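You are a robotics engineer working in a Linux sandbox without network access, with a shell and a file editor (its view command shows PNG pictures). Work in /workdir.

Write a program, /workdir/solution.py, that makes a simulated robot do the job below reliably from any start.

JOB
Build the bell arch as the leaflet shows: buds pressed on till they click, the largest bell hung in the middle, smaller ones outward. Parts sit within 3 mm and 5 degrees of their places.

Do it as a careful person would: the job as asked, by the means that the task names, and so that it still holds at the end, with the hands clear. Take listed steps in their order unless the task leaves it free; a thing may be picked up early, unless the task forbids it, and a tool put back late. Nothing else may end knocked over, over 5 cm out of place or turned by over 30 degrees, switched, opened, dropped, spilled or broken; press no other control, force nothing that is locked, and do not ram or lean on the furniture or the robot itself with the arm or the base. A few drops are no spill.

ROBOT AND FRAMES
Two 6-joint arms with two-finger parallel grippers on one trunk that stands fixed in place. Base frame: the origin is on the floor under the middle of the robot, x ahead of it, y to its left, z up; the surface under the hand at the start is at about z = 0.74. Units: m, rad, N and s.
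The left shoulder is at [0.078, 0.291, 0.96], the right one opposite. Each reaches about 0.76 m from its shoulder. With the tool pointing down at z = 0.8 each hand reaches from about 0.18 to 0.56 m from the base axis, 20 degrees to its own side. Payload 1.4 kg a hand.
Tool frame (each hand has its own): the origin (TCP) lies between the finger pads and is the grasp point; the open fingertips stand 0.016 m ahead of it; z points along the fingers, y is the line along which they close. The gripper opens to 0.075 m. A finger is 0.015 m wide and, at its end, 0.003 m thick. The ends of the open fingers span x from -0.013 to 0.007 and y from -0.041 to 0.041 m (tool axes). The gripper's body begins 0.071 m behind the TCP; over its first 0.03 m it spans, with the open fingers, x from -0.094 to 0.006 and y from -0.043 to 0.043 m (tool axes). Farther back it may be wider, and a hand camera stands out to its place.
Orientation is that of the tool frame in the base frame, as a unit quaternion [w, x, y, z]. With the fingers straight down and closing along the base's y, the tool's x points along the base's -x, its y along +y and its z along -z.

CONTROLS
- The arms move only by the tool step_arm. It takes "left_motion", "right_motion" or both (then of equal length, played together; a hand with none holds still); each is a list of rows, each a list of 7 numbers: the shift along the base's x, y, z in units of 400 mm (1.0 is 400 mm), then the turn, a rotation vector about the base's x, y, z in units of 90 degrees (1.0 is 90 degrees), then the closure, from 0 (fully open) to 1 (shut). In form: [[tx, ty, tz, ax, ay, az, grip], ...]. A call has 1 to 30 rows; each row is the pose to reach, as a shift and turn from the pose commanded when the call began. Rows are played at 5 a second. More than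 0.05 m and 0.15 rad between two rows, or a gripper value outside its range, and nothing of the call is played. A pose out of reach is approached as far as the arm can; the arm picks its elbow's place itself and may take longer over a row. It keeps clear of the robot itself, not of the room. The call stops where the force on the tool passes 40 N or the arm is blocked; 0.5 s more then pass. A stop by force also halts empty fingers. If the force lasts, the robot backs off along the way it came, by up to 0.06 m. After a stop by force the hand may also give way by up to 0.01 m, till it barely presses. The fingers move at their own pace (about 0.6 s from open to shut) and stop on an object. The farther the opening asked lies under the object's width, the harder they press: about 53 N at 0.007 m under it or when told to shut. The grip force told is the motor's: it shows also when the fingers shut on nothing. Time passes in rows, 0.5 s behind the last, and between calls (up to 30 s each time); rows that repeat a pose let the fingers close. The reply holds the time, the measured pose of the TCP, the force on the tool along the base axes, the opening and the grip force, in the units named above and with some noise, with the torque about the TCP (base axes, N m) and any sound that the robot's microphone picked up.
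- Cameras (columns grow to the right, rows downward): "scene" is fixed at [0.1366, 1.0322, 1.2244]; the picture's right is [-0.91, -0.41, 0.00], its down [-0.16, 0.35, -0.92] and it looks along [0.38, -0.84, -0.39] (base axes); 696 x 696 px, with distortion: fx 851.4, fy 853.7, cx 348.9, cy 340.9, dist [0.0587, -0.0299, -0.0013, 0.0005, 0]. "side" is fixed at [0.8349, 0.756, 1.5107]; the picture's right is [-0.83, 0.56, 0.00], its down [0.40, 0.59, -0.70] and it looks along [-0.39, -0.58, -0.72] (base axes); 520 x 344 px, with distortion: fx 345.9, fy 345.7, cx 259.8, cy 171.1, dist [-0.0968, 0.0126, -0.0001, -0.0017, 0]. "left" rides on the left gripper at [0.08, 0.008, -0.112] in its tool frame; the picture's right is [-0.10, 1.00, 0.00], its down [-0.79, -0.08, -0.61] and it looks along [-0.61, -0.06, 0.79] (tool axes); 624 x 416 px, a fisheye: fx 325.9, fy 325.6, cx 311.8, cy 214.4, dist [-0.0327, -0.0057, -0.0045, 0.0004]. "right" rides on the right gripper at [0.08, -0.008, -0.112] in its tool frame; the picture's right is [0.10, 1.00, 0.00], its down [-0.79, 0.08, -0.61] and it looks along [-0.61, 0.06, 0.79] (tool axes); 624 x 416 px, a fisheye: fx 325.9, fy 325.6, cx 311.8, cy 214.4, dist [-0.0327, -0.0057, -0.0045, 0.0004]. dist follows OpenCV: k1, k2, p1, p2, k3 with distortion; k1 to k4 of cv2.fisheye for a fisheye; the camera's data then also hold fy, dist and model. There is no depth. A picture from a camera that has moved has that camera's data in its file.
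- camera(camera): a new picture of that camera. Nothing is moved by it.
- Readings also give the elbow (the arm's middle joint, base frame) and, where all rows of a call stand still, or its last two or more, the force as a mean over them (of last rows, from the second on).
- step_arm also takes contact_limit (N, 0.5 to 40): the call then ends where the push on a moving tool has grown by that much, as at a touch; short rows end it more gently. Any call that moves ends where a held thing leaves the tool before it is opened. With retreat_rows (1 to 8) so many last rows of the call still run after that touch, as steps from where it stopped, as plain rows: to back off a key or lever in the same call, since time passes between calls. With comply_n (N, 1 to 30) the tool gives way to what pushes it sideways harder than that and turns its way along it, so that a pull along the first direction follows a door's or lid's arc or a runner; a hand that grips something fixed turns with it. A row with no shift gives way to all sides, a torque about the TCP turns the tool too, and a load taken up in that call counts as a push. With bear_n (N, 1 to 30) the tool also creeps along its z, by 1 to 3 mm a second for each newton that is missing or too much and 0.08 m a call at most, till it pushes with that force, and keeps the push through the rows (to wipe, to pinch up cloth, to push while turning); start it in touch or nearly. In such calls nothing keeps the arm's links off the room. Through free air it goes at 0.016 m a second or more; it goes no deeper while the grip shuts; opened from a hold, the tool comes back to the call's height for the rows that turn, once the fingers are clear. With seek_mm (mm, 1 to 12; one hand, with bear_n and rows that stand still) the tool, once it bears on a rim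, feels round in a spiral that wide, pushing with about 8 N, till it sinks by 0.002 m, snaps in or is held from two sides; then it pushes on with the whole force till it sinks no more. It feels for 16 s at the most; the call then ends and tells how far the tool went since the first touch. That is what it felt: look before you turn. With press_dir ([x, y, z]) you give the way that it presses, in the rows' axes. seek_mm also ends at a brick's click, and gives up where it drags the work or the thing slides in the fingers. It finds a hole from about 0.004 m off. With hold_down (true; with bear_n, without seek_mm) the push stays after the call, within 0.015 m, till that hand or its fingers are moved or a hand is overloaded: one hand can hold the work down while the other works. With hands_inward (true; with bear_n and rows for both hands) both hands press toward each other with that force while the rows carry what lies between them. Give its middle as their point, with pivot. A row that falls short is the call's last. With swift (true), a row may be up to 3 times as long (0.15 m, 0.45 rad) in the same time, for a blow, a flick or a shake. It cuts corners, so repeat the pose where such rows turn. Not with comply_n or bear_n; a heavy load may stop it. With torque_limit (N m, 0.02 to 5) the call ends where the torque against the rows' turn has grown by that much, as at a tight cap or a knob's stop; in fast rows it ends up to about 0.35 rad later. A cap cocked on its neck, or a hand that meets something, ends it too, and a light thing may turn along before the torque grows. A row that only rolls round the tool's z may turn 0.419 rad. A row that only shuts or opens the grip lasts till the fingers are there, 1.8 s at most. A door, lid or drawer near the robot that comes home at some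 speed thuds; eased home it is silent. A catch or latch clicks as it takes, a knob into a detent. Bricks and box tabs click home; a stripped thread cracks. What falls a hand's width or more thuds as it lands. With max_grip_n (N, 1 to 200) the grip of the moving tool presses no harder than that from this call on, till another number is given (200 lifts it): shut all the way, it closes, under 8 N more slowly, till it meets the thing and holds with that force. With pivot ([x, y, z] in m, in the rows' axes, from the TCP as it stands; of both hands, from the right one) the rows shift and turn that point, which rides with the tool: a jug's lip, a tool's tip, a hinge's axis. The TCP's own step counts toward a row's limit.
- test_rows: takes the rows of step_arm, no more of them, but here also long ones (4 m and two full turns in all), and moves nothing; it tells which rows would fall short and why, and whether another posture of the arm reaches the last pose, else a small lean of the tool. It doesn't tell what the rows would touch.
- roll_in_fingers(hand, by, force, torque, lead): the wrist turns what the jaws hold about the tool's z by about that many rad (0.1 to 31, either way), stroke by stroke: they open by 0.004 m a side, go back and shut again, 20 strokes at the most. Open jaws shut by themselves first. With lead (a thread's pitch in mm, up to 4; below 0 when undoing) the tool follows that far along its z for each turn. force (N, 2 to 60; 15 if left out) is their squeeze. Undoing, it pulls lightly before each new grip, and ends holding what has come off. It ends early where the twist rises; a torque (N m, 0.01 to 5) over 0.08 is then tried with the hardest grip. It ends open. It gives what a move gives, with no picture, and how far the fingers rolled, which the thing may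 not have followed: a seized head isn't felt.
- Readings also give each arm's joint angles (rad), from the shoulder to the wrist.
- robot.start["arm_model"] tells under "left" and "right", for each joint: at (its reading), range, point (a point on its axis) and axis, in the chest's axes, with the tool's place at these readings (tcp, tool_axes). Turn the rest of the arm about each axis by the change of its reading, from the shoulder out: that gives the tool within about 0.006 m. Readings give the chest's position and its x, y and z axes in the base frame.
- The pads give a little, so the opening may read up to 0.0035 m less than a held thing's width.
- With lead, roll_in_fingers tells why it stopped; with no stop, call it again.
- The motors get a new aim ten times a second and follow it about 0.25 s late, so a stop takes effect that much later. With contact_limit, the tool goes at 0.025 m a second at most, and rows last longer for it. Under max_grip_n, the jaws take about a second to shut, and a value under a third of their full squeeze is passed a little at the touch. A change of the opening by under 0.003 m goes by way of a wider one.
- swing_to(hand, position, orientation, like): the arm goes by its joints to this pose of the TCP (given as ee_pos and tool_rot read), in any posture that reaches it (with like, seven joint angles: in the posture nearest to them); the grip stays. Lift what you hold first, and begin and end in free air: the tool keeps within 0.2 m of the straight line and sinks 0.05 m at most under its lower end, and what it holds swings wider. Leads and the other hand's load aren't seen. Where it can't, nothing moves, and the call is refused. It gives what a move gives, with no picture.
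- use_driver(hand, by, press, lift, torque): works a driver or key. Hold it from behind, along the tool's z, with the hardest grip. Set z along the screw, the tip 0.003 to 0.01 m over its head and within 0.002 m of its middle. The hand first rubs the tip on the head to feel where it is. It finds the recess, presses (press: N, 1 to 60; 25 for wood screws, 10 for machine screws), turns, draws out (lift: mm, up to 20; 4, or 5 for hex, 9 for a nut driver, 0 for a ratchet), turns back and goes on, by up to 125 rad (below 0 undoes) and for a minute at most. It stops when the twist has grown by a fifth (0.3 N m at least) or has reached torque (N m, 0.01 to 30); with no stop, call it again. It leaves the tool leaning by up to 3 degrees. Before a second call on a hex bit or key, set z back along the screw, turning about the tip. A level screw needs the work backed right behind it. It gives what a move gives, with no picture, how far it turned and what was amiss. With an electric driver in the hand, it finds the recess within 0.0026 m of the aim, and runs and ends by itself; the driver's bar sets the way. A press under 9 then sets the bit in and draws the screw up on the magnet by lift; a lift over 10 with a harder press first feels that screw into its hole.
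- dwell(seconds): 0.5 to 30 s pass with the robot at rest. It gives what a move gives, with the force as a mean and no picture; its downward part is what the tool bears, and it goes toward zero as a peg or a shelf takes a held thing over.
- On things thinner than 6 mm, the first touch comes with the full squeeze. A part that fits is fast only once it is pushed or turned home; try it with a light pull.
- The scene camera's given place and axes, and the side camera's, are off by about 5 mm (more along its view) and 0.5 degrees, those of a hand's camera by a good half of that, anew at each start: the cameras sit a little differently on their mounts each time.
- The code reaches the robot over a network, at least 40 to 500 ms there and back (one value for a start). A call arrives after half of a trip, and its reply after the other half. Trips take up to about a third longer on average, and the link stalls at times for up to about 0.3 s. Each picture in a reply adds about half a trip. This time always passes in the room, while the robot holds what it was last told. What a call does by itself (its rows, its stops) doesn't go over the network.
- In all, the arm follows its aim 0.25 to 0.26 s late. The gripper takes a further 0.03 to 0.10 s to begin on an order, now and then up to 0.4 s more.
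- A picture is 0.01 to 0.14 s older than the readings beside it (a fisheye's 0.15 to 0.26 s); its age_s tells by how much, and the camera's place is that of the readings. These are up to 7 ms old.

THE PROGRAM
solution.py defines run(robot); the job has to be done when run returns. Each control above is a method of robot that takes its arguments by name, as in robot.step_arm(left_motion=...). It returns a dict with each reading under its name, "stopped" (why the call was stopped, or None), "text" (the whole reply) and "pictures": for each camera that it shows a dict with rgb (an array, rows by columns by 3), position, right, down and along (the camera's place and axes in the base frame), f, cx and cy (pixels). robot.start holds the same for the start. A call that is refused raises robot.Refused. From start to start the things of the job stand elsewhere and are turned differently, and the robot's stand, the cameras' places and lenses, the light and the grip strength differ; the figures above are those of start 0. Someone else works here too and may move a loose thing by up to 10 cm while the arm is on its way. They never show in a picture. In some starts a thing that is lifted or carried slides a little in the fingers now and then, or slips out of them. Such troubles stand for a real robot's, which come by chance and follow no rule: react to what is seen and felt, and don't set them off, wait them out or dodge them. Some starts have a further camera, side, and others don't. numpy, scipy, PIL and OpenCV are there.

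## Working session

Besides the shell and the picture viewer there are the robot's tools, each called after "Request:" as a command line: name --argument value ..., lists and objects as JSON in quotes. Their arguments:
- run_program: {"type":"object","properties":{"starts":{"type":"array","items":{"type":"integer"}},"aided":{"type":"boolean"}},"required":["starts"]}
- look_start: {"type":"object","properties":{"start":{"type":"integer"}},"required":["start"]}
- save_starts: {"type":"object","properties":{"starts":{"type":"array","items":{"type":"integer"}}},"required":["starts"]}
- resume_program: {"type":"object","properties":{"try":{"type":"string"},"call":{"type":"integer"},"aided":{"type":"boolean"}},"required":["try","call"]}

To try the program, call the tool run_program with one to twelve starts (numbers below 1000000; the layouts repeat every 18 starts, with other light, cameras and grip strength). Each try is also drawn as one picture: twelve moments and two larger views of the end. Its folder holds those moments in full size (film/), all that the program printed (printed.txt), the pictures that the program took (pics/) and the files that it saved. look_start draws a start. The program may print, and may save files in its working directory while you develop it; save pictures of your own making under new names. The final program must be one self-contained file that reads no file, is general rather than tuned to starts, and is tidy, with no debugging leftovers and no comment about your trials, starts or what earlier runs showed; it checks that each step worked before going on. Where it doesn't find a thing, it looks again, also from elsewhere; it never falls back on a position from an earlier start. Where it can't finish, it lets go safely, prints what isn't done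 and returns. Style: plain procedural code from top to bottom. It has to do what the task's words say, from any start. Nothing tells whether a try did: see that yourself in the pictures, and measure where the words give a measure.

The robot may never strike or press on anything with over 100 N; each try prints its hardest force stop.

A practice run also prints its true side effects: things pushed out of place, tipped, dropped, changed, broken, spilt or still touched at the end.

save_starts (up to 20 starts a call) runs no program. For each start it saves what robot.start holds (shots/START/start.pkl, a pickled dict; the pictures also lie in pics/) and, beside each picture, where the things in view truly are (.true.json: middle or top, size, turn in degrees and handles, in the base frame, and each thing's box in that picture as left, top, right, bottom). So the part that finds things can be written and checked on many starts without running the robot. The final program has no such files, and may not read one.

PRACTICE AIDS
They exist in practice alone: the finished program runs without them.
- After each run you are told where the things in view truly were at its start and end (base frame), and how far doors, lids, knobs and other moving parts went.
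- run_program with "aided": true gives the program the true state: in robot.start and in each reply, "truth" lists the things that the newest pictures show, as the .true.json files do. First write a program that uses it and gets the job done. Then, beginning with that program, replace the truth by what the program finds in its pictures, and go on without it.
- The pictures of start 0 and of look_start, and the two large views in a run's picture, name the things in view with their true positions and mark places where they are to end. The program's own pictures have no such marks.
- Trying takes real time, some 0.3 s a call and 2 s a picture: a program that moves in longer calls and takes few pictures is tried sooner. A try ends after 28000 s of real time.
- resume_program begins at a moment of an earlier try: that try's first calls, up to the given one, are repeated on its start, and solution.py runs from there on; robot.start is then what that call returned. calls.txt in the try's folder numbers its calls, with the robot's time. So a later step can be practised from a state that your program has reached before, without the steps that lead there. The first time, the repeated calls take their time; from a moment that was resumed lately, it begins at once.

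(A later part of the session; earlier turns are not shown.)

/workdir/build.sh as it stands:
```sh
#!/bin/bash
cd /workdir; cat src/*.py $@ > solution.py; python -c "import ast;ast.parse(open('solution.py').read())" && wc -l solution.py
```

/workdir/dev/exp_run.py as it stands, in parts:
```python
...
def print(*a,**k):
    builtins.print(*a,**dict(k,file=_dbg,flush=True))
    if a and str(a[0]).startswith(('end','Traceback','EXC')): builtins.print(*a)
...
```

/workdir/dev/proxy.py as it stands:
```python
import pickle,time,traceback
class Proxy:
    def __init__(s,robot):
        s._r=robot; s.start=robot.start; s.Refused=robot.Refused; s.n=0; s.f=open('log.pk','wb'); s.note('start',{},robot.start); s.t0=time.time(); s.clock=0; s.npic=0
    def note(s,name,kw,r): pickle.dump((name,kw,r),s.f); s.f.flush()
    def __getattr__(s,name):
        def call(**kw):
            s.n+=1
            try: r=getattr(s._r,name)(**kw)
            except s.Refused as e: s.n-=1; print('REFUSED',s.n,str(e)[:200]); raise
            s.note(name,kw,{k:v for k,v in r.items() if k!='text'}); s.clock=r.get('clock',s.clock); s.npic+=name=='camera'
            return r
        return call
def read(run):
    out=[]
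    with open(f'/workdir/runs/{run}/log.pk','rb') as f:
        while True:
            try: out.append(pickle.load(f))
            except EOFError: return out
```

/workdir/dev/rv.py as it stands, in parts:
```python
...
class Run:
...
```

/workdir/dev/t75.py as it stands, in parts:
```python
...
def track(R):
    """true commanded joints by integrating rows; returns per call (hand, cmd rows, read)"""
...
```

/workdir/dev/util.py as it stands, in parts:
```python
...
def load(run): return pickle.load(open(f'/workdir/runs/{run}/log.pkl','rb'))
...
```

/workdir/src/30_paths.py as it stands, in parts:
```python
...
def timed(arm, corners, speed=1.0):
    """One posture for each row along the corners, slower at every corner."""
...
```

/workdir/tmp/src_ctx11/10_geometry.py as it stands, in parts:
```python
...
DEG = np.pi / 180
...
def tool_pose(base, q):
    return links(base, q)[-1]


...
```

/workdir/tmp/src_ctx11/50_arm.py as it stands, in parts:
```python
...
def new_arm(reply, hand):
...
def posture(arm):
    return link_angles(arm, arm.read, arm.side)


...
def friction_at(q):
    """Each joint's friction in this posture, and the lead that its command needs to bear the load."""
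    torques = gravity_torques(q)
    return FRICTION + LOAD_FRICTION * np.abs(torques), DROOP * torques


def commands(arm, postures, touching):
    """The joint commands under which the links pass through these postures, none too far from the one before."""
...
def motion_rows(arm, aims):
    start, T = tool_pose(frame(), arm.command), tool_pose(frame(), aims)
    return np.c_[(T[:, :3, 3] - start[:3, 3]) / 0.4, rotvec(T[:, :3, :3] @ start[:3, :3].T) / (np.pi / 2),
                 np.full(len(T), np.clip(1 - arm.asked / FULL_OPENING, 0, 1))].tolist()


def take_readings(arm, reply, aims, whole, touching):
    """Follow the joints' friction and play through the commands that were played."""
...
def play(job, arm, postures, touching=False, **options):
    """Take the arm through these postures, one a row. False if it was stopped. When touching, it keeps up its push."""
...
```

```bash
cd /workdir && cat dev/t75.py; cat dev/exp_run.py; cat dev/cfg.py; python dev/t75.py 016_start66:719:731 015_start50:484:494 2>&1 | cut -c1-250
```

```text
from rv import *
def track(R):
    """true commanded joints by integrating rows; returns per call (hand, cmd rows, read)"""
    st=R.L[0][2]; C={h:tool_pose(arm_base(h),read_joints(st,h)) for h in HANDS}; rd={h:read_joints(st,h) for h in HANDS}; out={}
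    for n,(name,kw,r) in R.calls.items():
        if name!='step_arm': continue
        h='left' if 'left_motion' in kw else 'right'; m=np.array(kw[h+'_motion'])
        T=frame(rotation(m[:,3:6]*np.pi/2)@C[h][:3,:3],C[h][:3,3]+0.4*m[:,:3]); q=read_joints(r,h); q0=solve_joints(arm_base(h),C[h])
        whole=not r['stopped'] and not any(' hand ' in k for k in r)
        C[h]=T[-1] if whole else tool_pose(arm_base(h),q)
        out[n]=(h,q0,solve_joints(arm_base(h),T),rd[h],q,whole); rd[h]=q
    return out
if __name__=='__main__':
  np.set_printoptions(precision=1,suppress=True,sign=' ')
  for spec in sys.argv[1:]:
    run,a,b=spec.split(':'); R=Run(run); o=track(R); print(spec)
    for n in range(int(a),int(b)+1):
        if n in o:
            h,c0,c,r0,r,w=o[n]; print(n,len(c),'read',r[1:4]/DEG,'dcmd',(c[-1]-c0)[:5]/DEG,'dread',(r-r0)[:5]/DEG,'lag',(c[-1]-r)[:5]/DEG)
        elif n in R.views:
            arm=R.views[n]['state']['arms'][R.views[n]['hand']]; print(n,'believed lag',(arm.command-arm.read)[:5]/DEG)


# dev harness: logs, state dumps, resume
import sys,copy,pickle,os,time,traceback; sys.path.insert(0,'/workdir/dev')
from proxy import Proxy
import builtins; _dbg=open('dbg.txt','w')
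def print(*a,**k):
    builtins.print(*a,**dict(k,file=_dbg,flush=True))
    if a and str(a[0]).startswith(('end','Traceback','EXC')): builtins.print(*a)
np.set_printoptions(precision=1,suppress=True,linewidth=200)
CFG=dict(resume=None,stop=None); exec(open('/workdir/dev/cfg.py').read(),CFG)
_do_move,_prepare,_take_view,_run=do_move,prepare,take_view,run
def _state(job): return copy.deepcopy({k:v for k,v in vars(job).items() if k not in('robot','shapes','grips')})
def do_move(job,move):
    pickle.dump(_state(job),open(f'state{job.robot.n}.pkl','wb')); g=move.grip
    print(f"#{job.robot.n} t{job.robot.clock:.0f} r{time.time()-job.robot.t0:.0f} {move.thing.kind} {'goal %d'%move.spot.slot if move.spot.goal else 'rest'} {move.hand} {g.name} {g.tilt} p{move.pitch} m{move.risk:.1f} from",(middle_of(move.thing)*1000).round(),flush=True)
    if CFG['stop']==move.thing.kind or job.robot.n>1150: raise RuntimeError('stop')
    return _do_move(job,move)
_tow,_lose,_set_upright=tow,lose,set_upright
def tow(job,slot,by):
    pickle.dump(_state(job),open(f'state{job.robot.n}.pkl','wb')); P=things_of(job,'plinth')[0].T
    print(f"#{job.robot.n} t{job.robot.clock:.0f} tow",slot,by*1000,'from',(P[:3,3]*1000).round(),round(yaw_of(P)/DEG),round(np.arccos(P[2,2])/DEG,1)); return _tow(job,slot,by)
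def lose(job,thing):
    n=job.robot.n; r=_lose(job,thing); print(f'  LOSE #{n}-{job.robot.n}',thing.kind,(middle_of(thing)*1000).round(),r and (middle_of(things_of(job,thing.kind)[-1])*1000).round()); return r
def set_upright(job):
    pickle.dump(_state(job),open(f'state{job.robot.n}.pkl','wb')); print(f'#{job.robot.n} upright'); return _set_upright(job)
def take_view(job,arm):
    job.robot.note('view',{'hand':arm.hand,'by':[f.name for f in traceback.extract_stack()[-4:-1]],'n':job.robot.n+1},_state(job))
    return _take_view(job,arm)
def prepare(robot):
    if not CFG['resume']:
        job=_prepare(robot); print('found',[(t.kind[:3],round(t.match*100)) for t in job.things],'missing',missing(job)); return job
    run_,n=CFG['resume']; robot.n=n
    return SimpleNamespace(robot=robot,shapes=make_shapes(),grips=usable_grips(make_shapes()),**pickle.load(open(f'/workdir/runs/{run_}/state{n}.pkl','rb')))
_left_to_do=left_to_do; _LEFT=[None]
def left_to_do(job):
    _LEFT[0]=_left_to_do(job); return _LEFT[0]
def run(robot):
    robot=Proxy(robot)
    try: _run(robot)
    except Exception: print('EXC',traceback.format_exc()[-600:])
    print('end',robot.n,robot.clock,round(time.time()-robot.t0),'left',_LEFT[0])
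resume=None
016_start66:719:731
719 3 read [ 61.7  45.9  49.5] dcmd [ 0.  -0.   3.1 -2.7 -0. ] dread [ 0.   0.5  1.2 -0.4 -0. ] lag [ 0.2  0.2  1.4 -1.7 -0.7]
720 believed lag [ 0.3  0.5  1.  -1.5 -0.8]
721 3 read [ 64.6  42.9  48.3] dcmd [-1.1  4.  -5.  -0.8  2. ] dread [-0.4  2.9 -3.  -1.2  0.9] lag [-0.5  1.3 -0.6 -1.3  0.4]
722 3 read [ 65.2  45.6  47.5] dcmd [-0.  -0.6  2.5  0.  -1.4] dread [-0.   0.6  2.7 -0.8 -0.3] lag [-0.5  0.1 -0.8 -0.4 -0.7]
723 3 read [ 64.5  42.9  49. ] dcmd [ 0.  -0.  -3.5  3.2  1.7] dread [-0.1 -0.7 -2.7  1.5  0.3] lag [-0.4  0.8 -1.6  1.3  0.7]
724 3 read [ 67.   40.1  48.3] dcmd [ 1.1  2.7 -1.  -3.4 -1.9] dread [ 0.5  2.4 -2.8 -0.7 -0.5] lag [ 0.2  1.   0.2 -1.4 -0.7]
725 3 read [ 67.4  43.2  47. ] dcmd [-0.  -0.4  2.4  0.  -0. ] dread [-0.   0.5  3.1 -1.3 -0.1] lag [ 0.3  0.2 -0.6 -0.2 -0.6]
726 3 read [ 66.9  40.2  49. ] dcmd [ 0.   0.  -3.2  2.8  0. ] dread [ 0.  -0.6 -3.   2.  -0.1] lag [ 0.2  0.7 -0.8  0.7 -0.5]
727 3 read [ 67.8  42.2  47.6] dcmd [-0.  -0.1  3.2 -2.8  1.6] dread [ 0.   0.9  2.  -1.4  0.4] lag [ 0.2 -0.2  0.4 -0.7  0.6]
728 3 read [ 67.1  39.2  49.1] dcmd [ 0.  -0.  -3.9  3.3 -1.6] dread [-0.  -0.6 -3.1  1.4 -0.3] lag [ 0.2  0.4 -0.4  1.1 -0.6]
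729 2 read [ 66.9  39.3  49.6] dcmd [-0.  0.  0.  0. -0.] dread [ 0.  -0.2  0.1  0.5  0. ] lag [ 0.2  0.6 -0.6  0.6 -0.7]
730 2 read [ 66.9  39.3  49.6] dcmd [-0.   0.   0.1  0.  -0. ] dread [ 0. -0.  0.  0.  0.] lag [ 0.2  0.6 -0.5  0.6 -0.7]
731 6 read [ 66.3  32.   56.8] dcmd [-0.   0.3 -8.6  8.1  0. ] dread [-0.  -0.6 -7.3  7.2 -0. ] lag [ 0.2  1.5 -1.8  1.5 -0.6]
015_start50:484:494
484 3 read [ 54.1  60.5  40. ] dcmd [-0.  -0.2  1.7 -0.3 -1.6] dread [ 0.   0.1  0.4 -0.7 -0. ] lag [ 0.5  0.8  0.9 -1.1 -0.8]
485 believed lag [ 0.5  0.7  1.4 -1.2 -1. ]
486 3 read [ 54.7  62.2  36. ] dcmd [ 1.2  1.1  1.9 -4.4 -1.9] dread [ 1.2  0.6  1.7 -4.1 -2. ] lag [ 0.5  1.3  1.1 -1.5 -0.7]
487 3 read [ 54.7  63.4  34.5] dcmd [ 0.  -0.4  0.8 -0.9 -0.4] dread [ 0.   0.   1.3 -1.5 -0.3] lag [ 0.4  0.9  0.7 -0.9 -0.8]
488 3 read [ 56.5  61.   34.3] dcmd [ 0.5  2.5 -4.3  1.6  1.9] dread [ 0.3  1.8 -2.5 -0.2  0.4] lag [ 0.7  1.6 -1.1  0.9  0.6]
489 3 read [ 56.7  63.2  33.2] dcmd [-0.1 -0.7  3.  -2.6 -1.7] dread [ 0.2  0.2  2.2 -1.1 -0.5] lag [ 0.4  0.7 -0.4 -0.6 -0.6]
490 3 read [ 56.5  61.5  33.7] dcmd [ 0.   0.  -2.5  2.1 -0.1] dread [ 0.  -0.2 -1.7  0.5 -0.2] lag [ 0.4  0.9 -1.1  1.  -0.5]
491 3 read [ 56.8  63.   33.9] dcmd [ 0.  -0.   2.4 -0.  -0. ] dread [-0.   0.2  1.5  0.2  0.1] lag [ 0.4  0.6 -0.2  0.8 -0.6]
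492 3 read [ 56.5  61.5  34.2] dcmd [ 0.   0.  -2.5  0.3  0. ] dread [ 0.  -0.2 -1.5  0.3 -0.1] lag [ 0.3  0.9 -1.2  0.8 -0.5]
493 2 read [ 56.6  60.6  34.7] dcmd [-0.  0.  0.  0. -0.] dread [-0.   0.1 -0.9  0.5  0. ] lag [ 0.4  0.8 -0.3  0.3 -0.5]
494 2 read [ 56.6  60.6  34.7] dcmd [-0.  0.  0.  0. -0.] dread [ 0.  0. -0. -0. -0.] lag [ 0.4  0.8 -0.3  0.3 -0.5]
```

```bash
cd /workdir && cat src/90_main.py src/75_search.py; cat dev/t107.py
```

```text
# ---------------------------------------------------------------- the job

STEPS = ("post", "lintel", "bud", "large", "medium", "small", "tiny")


def prepare(robot):
    """Look the table over, find the arms' errors and find the things."""
    shapes = make_shapes()
    job = SimpleNamespace(robot=robot, shapes=shapes, grips=usable_grips(shapes), things=[], refused=[], reserved=[],
                          lost=None, early=False, lean=np.inf, tows=0, clicks=0, arms={hand: new_arm(robot.start, hand) for hand in HANDS}, safe_height=0.86)
    views = survey(job)
    for hand in HANDS:
        calibrate_mount(job, job.arms[hand], [view for view in views if view["hand"] == hand])
    calibrate_arms(job, views)
    find_leaflet(job, views)
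    find_things(job, views)
    return job


def left_to_do(job):
    return [kind for kind in STEPS if len(arch_parts(job, kind)) < KIT[kind]]


def next_move(job, kind):
    for thing in (thing for thing in job.things if thing.kind in STEPS and not thing.placed):
        depth = depth_in_ground(job, thing.kind, thing.T)
        thing.T = shifted(thing.T, depth * (0 < depth < 0.005) * UP)
        if thing.kind in BELLS and thing.T[2, 2] < 0.9:
            add_rim_grips(job, thing)
    return (kind in STEPS[:2] and plan_fetch(job)) or plan_move(job, kind)


def put_all_in(job, kind):
    """One step of the leaflet. False if it cannot be finished."""
    doubts = 0
    for _ in range(30):
        if not arch_parts(job, "post") and not bring_plinth(job):
            break
        loose = [thing for thing in things_of(job, kind) if not thing.placed]
        if kind not in left_to_do(job) or doubts > 1 or not (loose or search(job, kind)):
            break
        move = next_move(job, kind)
        if move:
            do_move(job, move)
        elif loose:
            print("no move", kind)
            doubts += 1
            lose(job, loose[0])
    return kind not in left_to_do(job)


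def build_arch(job):
    """Take the steps in their order, and hang anew any bell that the last look does not find at its place."""
    if not all(search(job, kind) for kind in ("plinth", "post") if kind in missing(job)):
        return
    for _ in range(3):
        for kind in STEPS:
            if not put_all_in(job, kind):
                return
            press_buds(job)
        views = set_upright(job)
        for thing in arch_parts(job, *BELLS):
            check_placed(job, thing, views)
        if not left_to_do(job) and not loose_buds(job):
            return


def run(robot):
    job = prepare(robot)
    build_arch(job)
    for arm in job.arms.values():
        park(job, arm)
    for kind in left_to_do(job):
        print("Not done:", KIT[kind] - len(arch_parts(job, kind)), "of", KIT[kind], kind)
    for thing in arch_parts(job, *STEPS):
        if not thing.seen:
            print("Not done: a", thing.kind, "was not seen at its place")
    if loose_buds(job):
        print("Not done: a bud came loose and did not click again")
    if job.lean > 0.003:
        print("Not done: the arch was not seen to stand upright")


# ---------------------------------------------------------------- getting about, and searching

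SURVEY = {"left": [(0.27, 0.20, 1.0, -15, 0), (0.45, 0.27, 0.99, -65, 8), (0.42, 0.36, 0.99, 0, 32), (0.40, 0.45, 0.99, 75, 10),
                   (0.36, 0.54, 0.99, -30, 10), (0.27, 0.44, 1.0, 10, 0), (0.22, 0.57, 0.99, 25, 0)],
          "right": [(0.27, -0.07, 0.99, 15, 0), (0.39, -0.08, 0.99, 75, 12), (0.42, -0.16, 0.99, 10, 30), (0.44, -0.22, 0.99, -60, 12),
                    (0.43, -0.40, 0.99, 55, 8), (0.28, -0.24, 1.0, -10, 0), (0.26, -0.4, 1.0, -5, 0)]}


def load_of(job, arm):
    if arm.held is None:
        return None
    skin = apply(arm.grasp, job.shapes[arm.held.kind]["skin"])
    return np.c_[skin, np.full(len(skin), 0.002)]


def travel(job, arm, T):
    """Take the tool to T on a clear way."""
    goal = solve_joints(arm.base, T)
    if joint_room(arm, goal) < 0:
        return False
    other = other_arm(job, arm)
    centres, radii = arm_balls(other, posture(other)[None], other.opening)
    solids = (obstacles(job, arm, arm.held) + ground_solids(job)
              + [solid(frame(), centre, (0, 0), radius + 0.015) for centre, radius in zip(centres[0], radii) if radius > 0.011])
    for _ in range(2):
        ways = (plan_path(arm, posture(arm), goal, solids, max(arm.opening, arm.asked), load_of(job, arm), margin) for margin in (0.03, 0.018, 0.008))
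        corners = next(filter(None, ways), None)
        if corners is None or play(job, arm, timed(arm, corners, 1.0 if arm.held is None else 0.6) + [goal]):
            return corners is not None
        if arm.held is not None:
            set_fingers(job, arm, 0.0)
            if not holds(arm):
                break
    return False


def park(job, arm):
    T = frame(tool_axes(SIDE[arm.hand] * 45 * DEG, 15 * DEG), (0.22, SIDE[arm.hand] * 0.49, 1.02))
    return np.linalg.norm((pose(arm) - T)[:3, 3]) < 0.03 or travel(job, arm, T)


def survey(job):
    """Pictures of the whole table from high enough to pass over everything."""
    views = []
    for hand in HANDS:
        arm = job.arms[hand]
        for x, y, z, yaw, tilt in SURVEY[hand]:
            q = solve_joints(arm_base(hand), frame(tool_axes(yaw * DEG, tilt * DEG), (x, y, z)))
            play(job, arm, timed(arm, [posture(arm), q]) + [q])
            views.append(take_view(job, arm))
    return views


def look_at(job, point, earlier, distance=0.27, thing=None):
    """A new picture of a point or a thing there, from where nothing hides it and unlike the earlier ones; None if there is no such place."""
    R = np.array([tool_axes(yaw * DEG, tilt * DEG) for yaw in range(-105, 106, 15) for tilt in (-15, 0, 15, 30, 45)])
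    rays, options = [unit(view["T"][:3, 3] - point) for view in earlier], []
    for arm in job.arms.values():
        tools = np.concatenate([frame(R, point - R @ (arm.mount[:3, 3] + far * unit((-forward, 0, 1))))
                                for far in (distance, 1.25 * distance, 1.6 * distance) for forward in (0.3, 0.55)])
        eyes = (tools @ arm.mount)[:, :3, 3]
        solids = obstacles(job, arm)
        marks = rate(job, arm, np.stack([tools, shifted(tools, -0.03 * UP)], 1), np.full(len(tools), FULL_OPENING), solids)
        sight = point + unit(eyes - point)[:, None] * np.arange(0.02 if thing else 0.05, distance, 0.008)[:, None]
        marks -= (gaps(sight, 0.0, obstacles(job, arm, thing)) < 0.008) + 3 * np.linalg.norm(eyes - point, axis=1) + 0.3 * np.linalg.norm(tools[:, :3, 3] - pose(arm)[:3, 3], axis=1)
        marks -= 3 * np.max([np.maximum(unit(eyes - point) @ ray, 0.7) for ray in rays] + [np.full(len(eyes), 0.7)], 0)
        marks[tools[:, 2, 3] < job.safe_height] = -np.inf
        options += [(marks[k], arm, tools[k]) for k in np.argsort(-marks)[:3] if np.isfinite(marks[k])]
    for _, arm, T in sorted(options, key=lambda option: -option[0]):
        arm.asked = FULL_OPENING
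        if park(job, other_arm(job, arm)) and travel(job, arm, T):
            return take_view(job, arm)
    return None


def search(job, kind, near=None):
    """Look for a missing thing of this kind: round the place where it was last, then all over the table."""
    job.safe_height = 1.0 if "plinth" in missing(job) else 0.975 if "post" in missing(job) else 0.9 if "lintel" in missing(job) else 0.86
    rounds = [] if near is None else [[near] * 2, [near + 0.09 * way for way in circle(1, 4)[0]]]
    rounds += [[apply(job.board, (x, y, 0)) for x in (-0.1, 0.2)] for y in (0, 0.2, -0.2, 0.4, -0.4, 0.55, -0.55)] * 2
    views, count = [], len(things_of(job, kind))
    for points in rounds:
        for point in points:
            view = look_at(job, np.r_[point[:2], FELT_TOP + 0.01], views[-4:])
            views += [view] if view else []
        find_things(job, views[-6:])
        if len(things_of(job, kind)) > count:
            break
    job.safe_height = 0.86
    return len(things_of(job, kind)) > count


def lose(job, thing):
    """Forget where a thing is, and search for it."""
    job.things, job.lost = others(job, thing), thing
    return search(job, thing.kind, middle_of(thing))
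import glob,sys,re,numpy as np
for d in sorted(glob.glob(f'../runs/{sys.argv[1]}_start*')):
    L=open(d+'/dbg.txt').read().split('\n')
    for k,l in enumerate(L):
        if l.startswith('  take'):
            v=np.array(re.findall(r'-?\d+\.?\d*',l),float)
            if np.linalg.norm(v[:3])>7: print(d[-7:],L[k-1][:90],l)
```

```bash
cd /workdir/dev && cat > t108.py <<'EOF'
from t75 import *
import glob,pickle
rows=[]
for d in sorted(glob.glob('../runs/01[56]_start*')):
    R=Run(d.split('/')[-1]); o=track(R)
    for n,(h,c0,c,r0,r,w) in o.items():
        if w and len(c)<=6:
            kw=R.calls[n][1]; rep=R.calls[n][2]
            rows.append((d[-11:],n,len(c),c0,c[0],c[-1],r0,r,np.linalg.norm(rep[h+'_ft_force']),rep[h+'_gripper_width']))
pickle.dump(rows,open('../tmp/small_moves.pkl','wb')); print(len(rows))
EOF
time python t108.py; cat ../src/30_paths.py | sed -n 1,200p | grep -n "def timed" -A22
```

```text
8660
131:def timed(arm, corners, speed=1.0):
132-    """One posture for each row along the corners, slower at every corner."""
133-    rows = []
134-    for a, b in zip(corners[:-1], corners[1:]):
135-        if np.abs(b - a).max() < 1e-6:
136-            continue
137-        q = joint_line(a, b)
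138-        T = tool_pose(arm.base, q)
139-        shift = np.linalg.norm(np.diff(T[:, :3, 3], axis=0), axis=1)
140-        swing = np.linalg.norm(rotvec(T[1:, :3, :3] @ T[:-1, :3, :3].transpose(0, 2, 1)), axis=1)
141-        length = np.r_[0, np.cumsum(np.maximum(np.maximum(shift / 0.042, swing / 0.135), np.abs(q[1] - q[0]).max() / 0.16))]
142-        steps = np.r_[0.5, np.ones(max(int(np.ceil(length[-1] / speed - 1)), 0)), 0.5]
143-        share = np.interp(np.cumsum(steps) / steps.sum() * length[-1], length, np.linspace(0, 1, len(q)))
144-        rows += list(a + share[:, None] * (b - a)) + [b]
145-    return rows
real	0m22.160s
user	0m12.738s
sys	0m2.295s
```

```bash
cd /workdir/dev && cat > t109.py <<'EOF'
from rv import *
import pickle
rows=pickle.load(open('../tmp/small_moves.pkl','rb'))
np.set_printoptions(precision=2,suppress=True,sign=' ',linewidth=200)
for j in (1,2,3):
    D=[]
    for name,n,k,c0,c1,c,r0,r,f,w in rows:
        if k!=3: continue
        fr,dr=friction_at(r0); lag0=(c0-r0-dr)[j]/fr[j]; dc=(c-c0)[j]; way=np.sign(dc)
        if abs(dc)<0.3*DEG: continue
        intended=(c[j]-dr[j]-way*fr[j]-r0[j])*way   # expected motion
        D.append((r0[1]/DEG,r0[2]/DEG,lag0*way,intended/DEG,((r-r0)[j]*way-intended)/DEG,abs(c-c0)[3]/DEG,f,way,fr[j]/DEG))
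    D=np.array(D); print('joint',j+1,len(D))
    for lo,hi in ((0,45),(45,60),(60,75),(75,95),(95,180)):
        for way in (1,-1):
          s=''
          for rev in (0,1):
            for a,b in ((-9,.5),(.5,1.2),(1.2,9)):
              m=(D[:,1]>lo)&(D[:,1]<=hi)&((D[:,2]<0)==rev)&(D[:,3]>a)&(D[:,3]<=b)&(D[:,7]==way)&(D[:,6]<12)
              s+=f" | {m.sum():3d} {np.median(D[m,4]) if m.any() else 0:5.2f} {D[m,4].std() if m.any() else 0:4.2f}"
            s+='  ||'
          print(f'J3 {lo}-{hi} way {way:2d}',s)
EOF
python t109.py
```

```text
joint 2 2811
J3 0-45 way  1  |   7  0.01 0.71 |   8  0.21 0.54 |   6 -0.25 0.89  || |  27  2.69 2.42 |   5  0.14 0.59 |   0  0.00 0.00  ||
J3 0-45 way -1  |  22  0.25 0.94 |   2  0.51 0.01 |  11 -5.17 1.36  || |  52  2.97 1.58 |   2 -0.22 0.34 |   2  0.59 0.27  ||
J3 45-60 way  1  |  18  0.34 0.23 |  25  0.07 0.27 |  58 -0.06 0.34  || |  60  2.51 1.03 |   3  0.22 0.20 |   2  0.05 0.22  ||
J3 45-60 way -1  |  26  0.17 0.31 |  15 -0.41 0.33 |   8 -0.46 0.86  || |  95  2.87 1.44 |   4 -0.01 0.26 |  13 -0.13 0.29  ||
J3 60-75 way  1  |  16  0.38 0.38 |  29  0.19 0.30 |  93 -0.06 0.39  || |  61  2.43 0.82 |   5  0.18 0.23 |   4  0.42 0.70  ||
J3 60-75 way -1  |  19  0.22 0.54 |  16 -0.09 0.43 |  13 -0.47 0.51  || | 118  2.99 1.09 |   7 -0.48 0.27 |  22  0.10 0.35  ||
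J3 75-95 way  1  |  22  0.24 0.50 |  79 -0.02 0.37 | 133 -0.06 0.36  || | 113  2.36 0.95 |  19 -0.10 0.30 |  11  0.09 0.40  ||
J3 75-95 way -1  |  23  0.01 0.37 |  38 -0.22 0.36 |  21 -0.90 0.73  || | 153  2.56 1.13 |  12 -0.56 0.42 |  11  0.03 0.51  ||
J3 95-180 way  1  |  21  0.08 0.25 | 103 -0.01 0.37 | 568 -0.07 0.42  || |  71  2.18 1.07 |  27  0.12 0.33 |  69  0.08 0.38  ||
J3 95-180 way -1  |  13 -0.02 0.36 |  26 -0.36 0.35 |  36 -1.76 0.56  || | 238  2.01 1.00 |  63 -0.26 0.30 |  33 -0.20 0.29  ||
joint 3 2468
J3 0-45 way  1  |   3  2.03 0.80 |   3  0.80 0.43 |  21 -0.22 1.31  || |  51  1.65 1.26 |   9  0.62 0.74 |  14  1.07 1.16  ||
J3 0-45 way -1  |   3 -1.18 0.24 |   3  0.14 0.58 |  13 -0.46 1.59  || |  19  1.26 3.77 |   9  1.62 2.21 |   5 -0.46 0.78  ||
J3 45-60 way  1  |   7  0.57 0.42 |  17 -0.12 0.46 |  45 -0.49 0.87  || |  45  0.80 0.95 |  27  0.07 0.57 |  26 -0.17 0.55  ||
J3 45-60 way -1  |  14  0.19 0.41 |  12 -0.22 0.66 |  43 -0.32 0.65  || |  33  1.40 0.65 |  18  0.22 0.80 |  16  0.35 0.90  ||
J3 60-75 way  1  |   9  0.34 0.49 |  22 -0.06 0.29 |  83 -0.37 0.73  || |  52  1.48 0.95 |  33  0.01 0.45 |  38 -0.01 0.58  ||
J3 60-75 way -1  |   5  0.19 0.13 |  18 -0.16 0.49 |  53 -0.18 0.78  || |  55  1.32 0.82 |  34  0.12 0.71 |  33 -0.19 0.49  ||
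J3 75-95 way  1  |  15  0.30 0.36 |  33 -0.05 0.49 |  74 -0.02 0.55  || |  82  1.68 0.85 |  25  0.01 0.42 |  48 -0.15 0.48  ||
J3 75-95 way -1  |  13  0.42 0.34 |  31 -0.14 0.40 |  78 -0.55 0.57  || |  61  1.14 0.63 |  39 -0.24 0.45 |  32 -0.06 0.51  ||
J3 95-180 way  1  |  45  0.24 0.33 | 106  0.04 0.30 | 149  0.02 0.48  || | 152  1.48 0.73 |  27  0.07 0.51 |  33  0.17 0.54  ||
J3 95-180 way -1  |  29  0.13 0.39 | 101 -0.10 0.33 | 137 -0.15 0.61  || | 129  1.24 0.67 |  54 -0.06 0.45 |  39 -0.12 0.35  ||
joint 4 3674
J3 0-45 way  1  |   4 -0.04 0.14 |   7 -0.16 0.28 |  15 -1.14 0.98  || |  28  0.60 2.59 |  15 -0.19 0.95 |  12 -0.21 0.79  ||
J3 0-45 way -1  |  19  0.14 0.27 |  19 -0.09 0.58 |  36 -0.75 2.78  || |  34  0.10 1.10 |  18 -0.09 0.67 |  12 -0.04 0.72  ||
J3 45-60 way  1  |   4  0.59 0.35 |  15 -0.33 0.42 |  24 -0.90 0.90  || |  72  0.16 0.73 |  57 -0.06 0.53 |  24 -0.54 0.64  ||
J3 45-60 way -1  |  32  0.14 0.38 |  55 -0.23 0.33 |  62 -0.29 0.98  || |  95 -0.06 0.49 |  37 -0.21 0.43 |  30 -0.19 0.49  ||
J3 60-75 way  1  |   7  0.12 0.32 |  23 -0.14 0.35 |  16 -0.51 1.06  || |  96  0.23 0.84 |  44 -0.05 0.51 |  24 -0.57 0.47  ||
J3 60-75 way -1  |  17  0.26 0.21 |  44 -0.11 0.38 | 140 -0.56 0.93  || |  55  0.01 0.55 |  37 -0.13 0.45 |  37 -0.13 0.55  ||
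J3 75-95 way  1  |  22  0.07 0.22 |  19 -0.15 0.35 |  16 -0.31 0.70  || | 149  0.29 0.81 |  61 -0.08 0.40 |  18 -0.21 0.54  ||
J3 75-95 way -1  |  37  0.13 0.30 | 110 -0.23 0.43 | 248 -0.42 0.98  || |  63  0.02 0.41 |  67 -0.25 0.42 |  63 -0.16 0.49  ||
J3 95-180 way  1  |  14 -0.00 0.23 |  35 -0.24 0.45 |  45 -0.28 1.00  || | 195  0.15 0.77 |  78 -0.11 0.29 |  15 -0.45 0.45  ||
J3 95-180 way -1  |  65  0.19 0.32 | 203 -0.15 0.35 | 628 -0.15 0.85  || |  75 -0.01 0.65 |  61 -0.30 0.40 |  78 -0.24 0.72  ||
```

```bash
cd /workdir && cat > dev/exp_stretch.py <<'EOF'


def run(robot):
    np.set_printoptions(precision=1, suppress=True, linewidth=200, sign=' ')
    job = SimpleNamespace(robot=robot, clicks=0)
    arm = new_arm(robot.start, "right")
    for j2, j3, j4 in ((52, 42, 55), (40, 60, 45)):
        q = np.array([-20, j2, j3, j4, 0, 0]) * DEG
        print("pose", tool_pose(arm.base, q)[:3, 3] * 1000)
        play(job, arm, timed(arm, [posture(arm), q]) + [q])
        for rows, lead_in in ((3, 0), (7, 0), (4, 1)):
            for mix in (np.array([0, 0, 1, 0, 0, 0]), np.array([0, 0, 1, -1, 0, 0]), np.array([0, 1, 0, 0, 0, 0])):
                out = []
                for k in range(6):
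                    q0, change = posture(arm), (-1) ** k * mix * 1.0 * DEG
                    shares = np.r_[np.arange(1, rows) / (rows - 1), 1]
                    if lead_in:
                        aims = commands(arm, [q0 + change], False)
                        aims = arm.command + (aims[-1] - arm.command) * np.array([0.2, 0.45, 0.7, 0.9, 1, 1])[:, None]
                        reply = robot.step_arm(right_motion=motion_rows(arm, aims))
                        take_readings(arm, reply, aims, True, False)
                    else:
                        play(job, arm, q0 + shares[:, None] * change)
                    out.append((posture(arm) - q0)[1:4] / DEG * (-1) ** k)
                out = np.array(out)
                print(rows, lead_in, mix[1:4], "J2", out[:, 0], "J3", out[:, 1], "J4", out[:, 2])
EOF
./build.sh dev/exp_stretch.py
```

```text
2427 solution.py
```

Request:
run_program --starts '[66,50]' --aided true

```text
start 66: the program ran to its end; ended at 187 s after 110 calls; force stops 0; side effects: none; picture: runs/017_start66/film.png
truly, at the start (base frame, m): rosewood plinth middle [0.533, 0.195, 0.775], turned -89.0 degrees; turned post middle [0.452, 0.169, 0.847], turned 98.0 degrees; turned post middle [0.66, -0.124, 0.83], turned -17.0 degrees; lintel middle [0.379, 0.193, 0.799], turned -89.0 degrees; tiny brass bell middle [0.321, 0.036, 0.78], turned -55.0 degrees; small brass bell middle [0.61, 0.439, 0.783], turned 106.0 degrees; medium brass bell middle [0.692, -0.018, 0.75], turned -84.0 degrees; large brass bell middle [0.422, 0.45, 0.789], turned -1.0 degrees; medium brass bell middle [0.373, 0.602, 0.786], turned 132.0 degrees; small brass bell middle [0.361, -0.066, 0.783], turned 16.0 degrees; tiny brass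 bell middle [0.489, -0.224, 0.78], turned 174.0 degrees; brass bud middle [0.471, 0.51, 0.778], turned 129.0 degrees; brass bud middle [0.527, -0.165, 0.778], turned -56.0 degrees; blue felt board middle [0.463, 0.194, 0.755], turned -89.0 degrees
truly, at the end (base frame, m): rosewood plinth middle [0.533, 0.195, 0.775], turned -89.0 degrees; turned post middle [0.452, 0.169, 0.847], turned 98.0 degrees; turned post middle [0.66, -0.124, 0.83], turned -17.0 degrees; lintel middle [0.379, 0.193, 0.799], turned -89.0 degrees; tiny brass bell middle [0.321, 0.036, 0.78], turned -55.0 degrees; small brass bell middle [0.61, 0.439, 0.783], turned 106.0 degrees; medium brass bell middle [0.692, -0.018, 0.75], turned -84.0 degrees; large brass bell middle [0.422, 0.45, 0.789], turned -1.0 degrees; medium brass bell middle [0.373, 0.602, 0.786], turned 132.0 degrees; small brass bell middle [0.361, -0.066, 0.783], turned 16.0 degrees; tiny brass bell middle [0.489, -0.224, 0.78], turned 174.0 degrees; brass bud middle [0.471, 0.51, 0.778], turned 129.0 degrees; brass bud middle [0.527, -0.165, 0.778], turned -56.0 degrees; blue felt board middle [0.463, 0.194, 0.755], turned -89.0 degrees
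pose [ 589.1 -492.4  951.1]
3 0 [ 0  1  0] J2 [-0.7 -0.9 -1.1 -0.6 -1.1 -0.7] J3 [ 2.5  1.9  2.5  1.3  2.9  1.4] J4 [-1.3 -0.4 -1.2 -0.6 -0.9 -0.5]
3 0 [ 0  1 -1] J2 [-1.   0.1 -0.4 -0.1 -0.3 -0.1] J3 [ 2.6 -0.2  2.5  0.2  2.8  0.4] J4 [-1.6  0.1 -1.6 -0.1 -2.  -1. ]
3 0 [ 1  0  0] J2 [ 1.4  0.3  1.2  1.2  1.8  2.4] J3 [-0.7  0.6  0.  -0.6 -0.9 -1.8] J4 [ 1.  -0.5  0.1  0.4  0.5  1. ]
7 0 [ 0  1  0] J2 [-0.3 -0.2 -0.5 -0.2 -0.3 -0.3] J3 [ 2.3  0.7  2.5  1.   1.7  0.8] J4 [-0.2 -0.2 -0.3 -0.1 -0.2 -0.2]
7 0 [ 0  1 -1] J2 [-0.3 -0.4 -0.5 -0.2 -0.3 -0.3] J3 [ 1.   1.2  1.8  0.6  1.5  0.7] J4 [-0.9 -1.5 -1.2 -0.6 -1.1 -0.9]
7 0 [ 1  0  0] J2 [ 1.2  1.2  1.1  1.4  0.8  1.2] J3 [-0.2 -0.6 -0.5 -0.7 -0.2 -0.3] J4 [ 0.5  0.1  0.4  0.4  0.2  0.1]
4 1 [ 0  1  0] J2 [-0.3 -0.2 -0.3 -0.3 -0.4 -0.2] J3 [ 1.7  0.8  1.1  0.8  1.4  1. ] J4 [-0.1 -0.1 -0.1 -0.2 -0.2 -0.3]
4 1 [ 0  1 -1] J2 [-0.4 -0.1 -0.2 -0.3 -0.4 -0.2] J3 [ 1.8  0.3  1.3  1.1  2.2  0.5] J4 [-1.4 -0.4 -1.  -1.3 -1.6 -1. ]
4 1 [ 1  0  0] J2 [ 1.1  1.1  0.9  1.5  0.8  1. ] J3 [-0.3 -0.5 -0.  -0.3 -0.  -0.3] J4 [ 0.5  0.1  0.2  0.2  0.2  0.2]
pose [ 570.4 -485.8  970.8]
3 0 [ 0  1  0] J2 [-0.3 -0.  -0.2 -0.2 -0.2 -0.2] J3 [ 2.4  0.2  1.9  1.5  1.5  0.9] J4 [-0.3  0.  -0.1 -0.1 -0.1 -0. ]
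3 0 [ 0  1 -1] J2 [-0.3 -0.  -0.1 -0.  -0.1 -0. ] J3 [ 2.1  0.2  2.   0.5  2.1  1. ] J4 [-1.4 -0.3 -1.5 -1.  -1.4 -1. ]
3 0 [ 1  0  0] J2 [ 1.3  1.1  1.9  0.6  1.5  1. ] J3 [-0.2 -0.1 -0.6 -0.4 -0.4 -0.3] J4 [ 0.3 -0.3  0.5  0.3  0.3  0.3]
7 0 [ 0  1  0] J2 [-0.2 -0.1 -0.1 -0.1 -0.2 -0. ] J3 [ 2.   0.8  1.2  1.   1.7  1. ] J4 [-0.1 -0.1 -0.  -0.  -0.  -0. ]
7 0 [ 0  1 -1] J2 [-0.1 -0.  -0.1 -0.1 -0.1 -0.1] J3 [ 1.5  0.3  1.3  0.4  1.4  0.4] J4 [-1.1 -1.  -1.1 -1.  -1.1 -0.8]
7 0 [ 1  0  0] J2 [ 1.1  0.9  1.4  1.   1.3  0.8] J3 [-0.1 -0.  -0.4 -0.2 -0.3 -0.2] J4 [ 0.2 -0.5  0.4  0.2  0.2  0.2]
4 1 [ 0  1  0] J2 [-0.1 -0.1 -0.1 -0.1 -0.2 -0.1] J3 [ 1.9  0.8  1.3  1.3  1.7  1.5] J4 [-0.1 -0.  -0.  -0.1 -0.1 -0.1]
4 1 [ 0  1 -1] J2 [-0.1 -0.1 -0.1 -0.1 -0.1 -0.1] J3 [ 1.   1.1  1.2  0.8  1.2  1.3] J4 [-0.9 -1.3 -1.1 -1.1 -1.  -1.6]
4 1 [ 1  0  0] J2 [ 1.3  1.2  1.2  1.   1.6  0.7] J3 [-0.2 -0.3 -0.3 -0.2 -0.4 -0.3] J4 [ 0.2  0.3  0.3  0.2  0.3  0.2]

start 50: the program ran to its end; ended at 202 s after 110 calls; force stops 1, the hardest at 40 N; side effects: none; picture: runs/017_start50/film.png
truly, at the start (base frame, m): rosewood plinth middle [0.589, 0.158, 0.775], turned 88.0 degrees; turned post middle [0.443, 0.311, 0.847], turned 93.0 degrees; turned post middle [0.472, -0.059, 0.847], turned 109.0 degrees; lintel middle [0.344, 0.145, 0.79], turned 91.0 degrees; tiny brass bell middle [0.366, -0.075, 0.78], turned -91.0 degrees; small brass bell middle [0.387, 0.511, 0.783], turned 26.0 degrees; medium brass bell middle [0.619, -0.232, 0.786], turned -42.0 degrees; large brass bell middle [0.461, 0.587, 0.789], turned -38.0 degrees; medium brass bell middle [0.384, 0.39, 0.786], turned -91.0 degrees; small brass bell middle [0.481, 0.046, 0.783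], turned -94.0 degrees; tiny brass bell middle [0.522, -0.21, 0.78], turned -179.0 degrees; brass bud middle [0.607, 0.5, 0.778], turned -46.0 degrees; brass bud middle [0.466, -0.25, 0.778], turned 83.0 degrees; blue felt board middle [0.468, 0.174, 0.755], turned -91.0 degrees
truly, at the end (base frame, m): rosewood plinth middle [0.589, 0.158, 0.775], turned 88.0 degrees; turned post middle [0.443, 0.311, 0.847], turned 93.0 degrees; turned post middle [0.472, -0.059, 0.847], turned 109.0 degrees; lintel middle [0.344, 0.145, 0.79], turned 91.0 degrees; tiny brass bell middle [0.366, -0.075, 0.78], turned -91.0 degrees; small brass bell middle [0.387, 0.511, 0.783], turned 26.0 degrees; medium brass bell middle [0.619, -0.232, 0.786], turned -42.0 degrees; large brass bell middle [0.461, 0.587, 0.789], turned -38.0 degrees; medium brass bell middle [0.384, 0.39, 0.786], turned -91.0 degrees; small brass bell middle [0.481, 0.046, 0.783], turned -94.0 degrees; tiny brass bell middle [0.522, -0.21, 0.78], turned -179.0 degrees; brass bud middle [0.607, 0.5, 0.778], turned -46.0 degrees; brass bud middle [0.466, -0.25, 0.778], turned 83.0 degrees; blue felt board middle [0.468, 0.174, 0.755], turned -91.0 degrees
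pose [ 589.1 -492.4  951.1]
3 0 [ 0  1  0] J2 [ 0.6  0.3  0.2  0.2  0.3  0.6] J3 [ 2.7  1.9  0.8  2.6  0.2  2.6] J4 [-0.3  0.2  0.1 -0.1  0.4  0.3]
3 0 [ 0  1 -1] J2 [ 0.5  0.6  0.5  0.3  0.6  0.4] J3 [ 0.7  1.8  0.4  2.6  0.6  3.2] J4 [-1.  -0.9 -0.9 -1.5 -1.1 -2. ]
3 0 [ 1  0  0] J2 [ 1.6  0.2  1.5  1.1  1.1  0.6] J3 [-0.   1.3 -0.1  1.   1.1  3.6] J4 [-0.  -0.6 -0.  -0.  -0.7 -1. ]
7 0 [ 0  1  0] J2 [ 0.5  1.5  1.   0.5  0.6  1. ] J3 [ 1.9  3.9  3.7  2.6  2.7  3.5] J4 [ 0.2  0.1 -1.1 -0.7 -0.5 -0.6]
7 0 [ 0  1 -1] J2 [ 0.8  0.9  0.4  0.4  2.2  1.8] J3 [ 0.8  3.2 -0.9 -1.3  0.6  1.3] J4 [-0.3 -2.2 -0.  -2.4 -1.  -0.8]
7 0 [ 1  0  0] J2 [ 3.2  1.8  3.3  1.8  1.9  1. ] J3 [-0.4 -1.2 -1.  -1.3 -0.1  1.5] J4 [ 1.4 -1.  -1.4 -0.5 -0.4 -2.1]
4 1 [ 0  1  0] J2 [-0.5 -0.2 -0.8  0.5  0.3 -1.1] J3 [ 2.4 -0.2  1.5  2.   4.3  5.5] J4 [-1.8 -1.3 -2.1 -0.6 -0.7 -2.9]
4 1 [ 0  1 -1] J2 [-0.9  0.   0.8  1.6  0.6  0.1] J3 [ 0.5  1.   1.6  1.   1.5  1.9] J4 [-1.6 -2.3 -1.3 -1.  -0.8 -1. ]
4 1 [ 1  0  0] J2 [ 3.7 -0.5  5.5 -0.6 10.   0. ] J3 [ 2.5 -1.2 -0.7  2.4  2.1 -1. ] J4 [ 2.1 -1.7 -0.1 -2.1  1.7  0.9]
pose [ 570.4 -485.8  970.8]
3 0 [ 0  1  0] J2 [ 0.2  0.   0.2  0.   0.2  0. ] J3 [ 4.3 -0.1  3.8 -0.1  3.4 -0.1] J4 [-0.4  0.  -0.2  0.  -0.   0. ]
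3 0 [ 0  1 -1] J2 [ 0.2  0.   0.1 -0.   0.7 -0.3] J3 [ 1.9 -0.   2.9 -0.1  1.8 -0.1] J4 [-0.5 -1.2 -1.3 -0.5 -0.8 -1. ]
3 0 [ 1  0  0] J2 [ 5.5  0.   5.4  0.   3.2  0.2] J3 [-0.1  0.  -0.1  0.1 -4.4  0.1] J4 [ 0.3 -0.1  0.1 -0.1  3.5 -0.3]
7 0 [ 0  1  0] J2 [ 0.2 -0.7  0.2 -0.7  0.2 -0.6] J3 [-0.   1.5 -0.1  1.4 -0.1  1.3] J4 [-0.1 -1.5 -0.  -1.4  0.  -1.2]
7 0 [ 0  1 -1] J2 [ 0.2 -0.3  0.2 -0.6  0.2 -1. ] J3 [-0.1  0.9 -0.1  1.3 -0.2  1.8] J4 [-0.  -1.  -0.  -1.4 -0.  -1.9]
7 0 [ 1  0  0] J2 [ 2.4  0.5  1.6  0.4  1.6  0.5] J3 [-3.5 -0.2 -2.  -0.  -2.  -0.1] J4 [ 2.8  0.1  1.7 -0.1  1.6  0. ]
4 1 [ 0  1  0] J2 [-0.3 -0.1 -0.3 -0.  -0.  -0.3] J3 [ 0.9  0.4  0.8  0.3  0.3  0.8] J4 [-0.6 -0.4 -0.6 -0.2 -0.2 -0.6]
4 1 [ 0  1 -1] J2 [-0.3  0.2 -0.  -0.  -0.1 -0.1] J3 [ 0.9 -0.1  0.3  0.3  0.6  0.6] J4 [-0.8 -0.1 -0.5 -0.5 -0.9 -0.8]
4 1 [ 1  0  0] J2 [ 1.4  0.4  1.5  1.   1.5  0.5] J3 [-1.8  0.  -1.8 -1.  -1.9 -0.2] J4 [ 1.3 -0.1  1.3  0.7  1.5  0. ]
```

View /workdir/runs/017_start50/film.png

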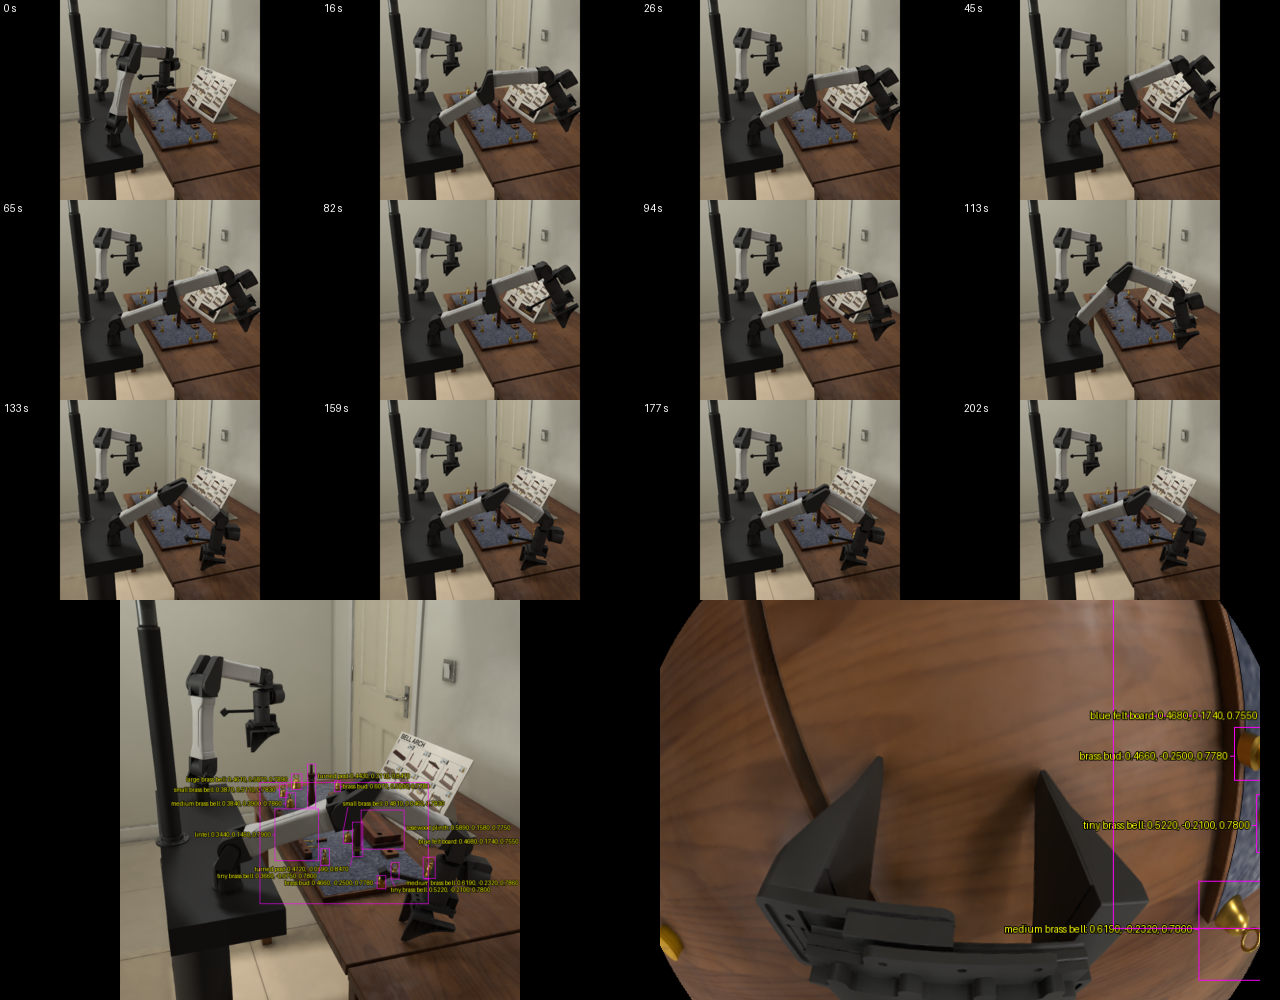

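```bash
cd /workdir && head -c 2500 runs/017_start50/calls.txt; grep -n -i "stop" runs/017_start50/calls.txt | head
```

```text
1 3.7 s step_arm
2 5.0 s step_arm
3 6.3 s step_arm
4 7.6 s step_arm
5 9.0 s step_arm
6 10.3 s step_arm
7 11.6 s step_arm
8 12.9 s step_arm
9 14.3 s step_arm
10 15.6 s step_arm
11 17.0 s step_arm
12 18.3 s step_arm
13 19.6 s step_arm
14 21.0 s step_arm
15 22.3 s step_arm
16 23.7 s step_arm
17 25.0 s step_arm
18 26.3 s step_arm
19 27.7 s step_arm
20 29.9 s step_arm
21 32.1 s step_arm
22 34.2 s step_arm
23 36.4 s step_arm
24 38.5 s step_arm
25 40.7 s step_arm
26 43.0 s step_arm
27 45.1 s step_arm
28 47.3 s step_arm
29 49.4 s step_arm
30 51.6 s step_arm
31 53.7 s step_arm
32 55.8 s step_arm
33 58.0 s step_arm
34 60.3 s step_arm
35 62.4 s step_arm
36 64.6 s step_arm
37 66.7 s step_arm
38 68.6 s step_arm
39 70.5 s step_arm
40 72.5 s step_arm
41 74.4 s step_arm
42 76.4 s step_arm
43 78.3 s step_arm
44 80.3 s step_arm
45 82.2 s step_arm
46 84.2 s step_arm
47 86.1 s step_arm
48 88.1 s step_arm
49 90.0 s step_arm
50 92.0 s step_arm
51 94.4 s step_arm
52 96.3 s step_arm
53 98.5 s step_arm
54 100.5 s step_arm
55 102.5 s step_arm
56 104.8 s step_arm
57 106.1 s step_arm
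58 107.4 s step_arm
59 108.8 s step_arm
60 110.1 s step_arm
61 111.5 s step_arm
62 112.8 s step_arm
63 114.1 s step_arm
64 115.5 s step_arm
65 116.8 s step_arm
66 118.1 s step_arm
67 119.4 s step_arm
68 120.8 s step_arm
69 122.1 s step_arm
70 123.5 s step_arm
71 124.8 s step_arm
72 126.1 s step_arm
73 127.5 s step_arm
74 128.8 s step_arm
75 130.9 s step_arm
76 133.2 s step_arm
77 135.3 s step_arm
78 137.4 s step_arm
79 139.6 s step_arm
80 141.8 s step_arm
81 143.9 s step_arm
82 146.0 s step_arm
83 148.2 s step_arm
84 150.3 s step_arm
85 152.5 s step_arm
86 154.6 s step_arm
87 156.9 s step_arm
88 159.1 s step_arm
89 161.2 s step_arm
90 163.3 s step_arm
91 165.5 s step_arm
92 167.6 s step_arm
93 169.5 s step_arm
94 171.4 s step_arm
95 173.3 s step_arm
96 175.3 s step_arm
97 177.2 s step_arm
98 179.1 s step_arm
99 181.1 s step_arm
100 183.0 s step_arm
101 184.9 s step_arm
102 186.8 s step_arm
103 188.7 s step_arm
104 190.7 s step_arm
105 192.6 s step_arm
106 194.5 s step_arm
107 196.4 s step_arm
108 198.3 s step_arm
109 200.2 s step_arm
110 202.2 s step_arm
```

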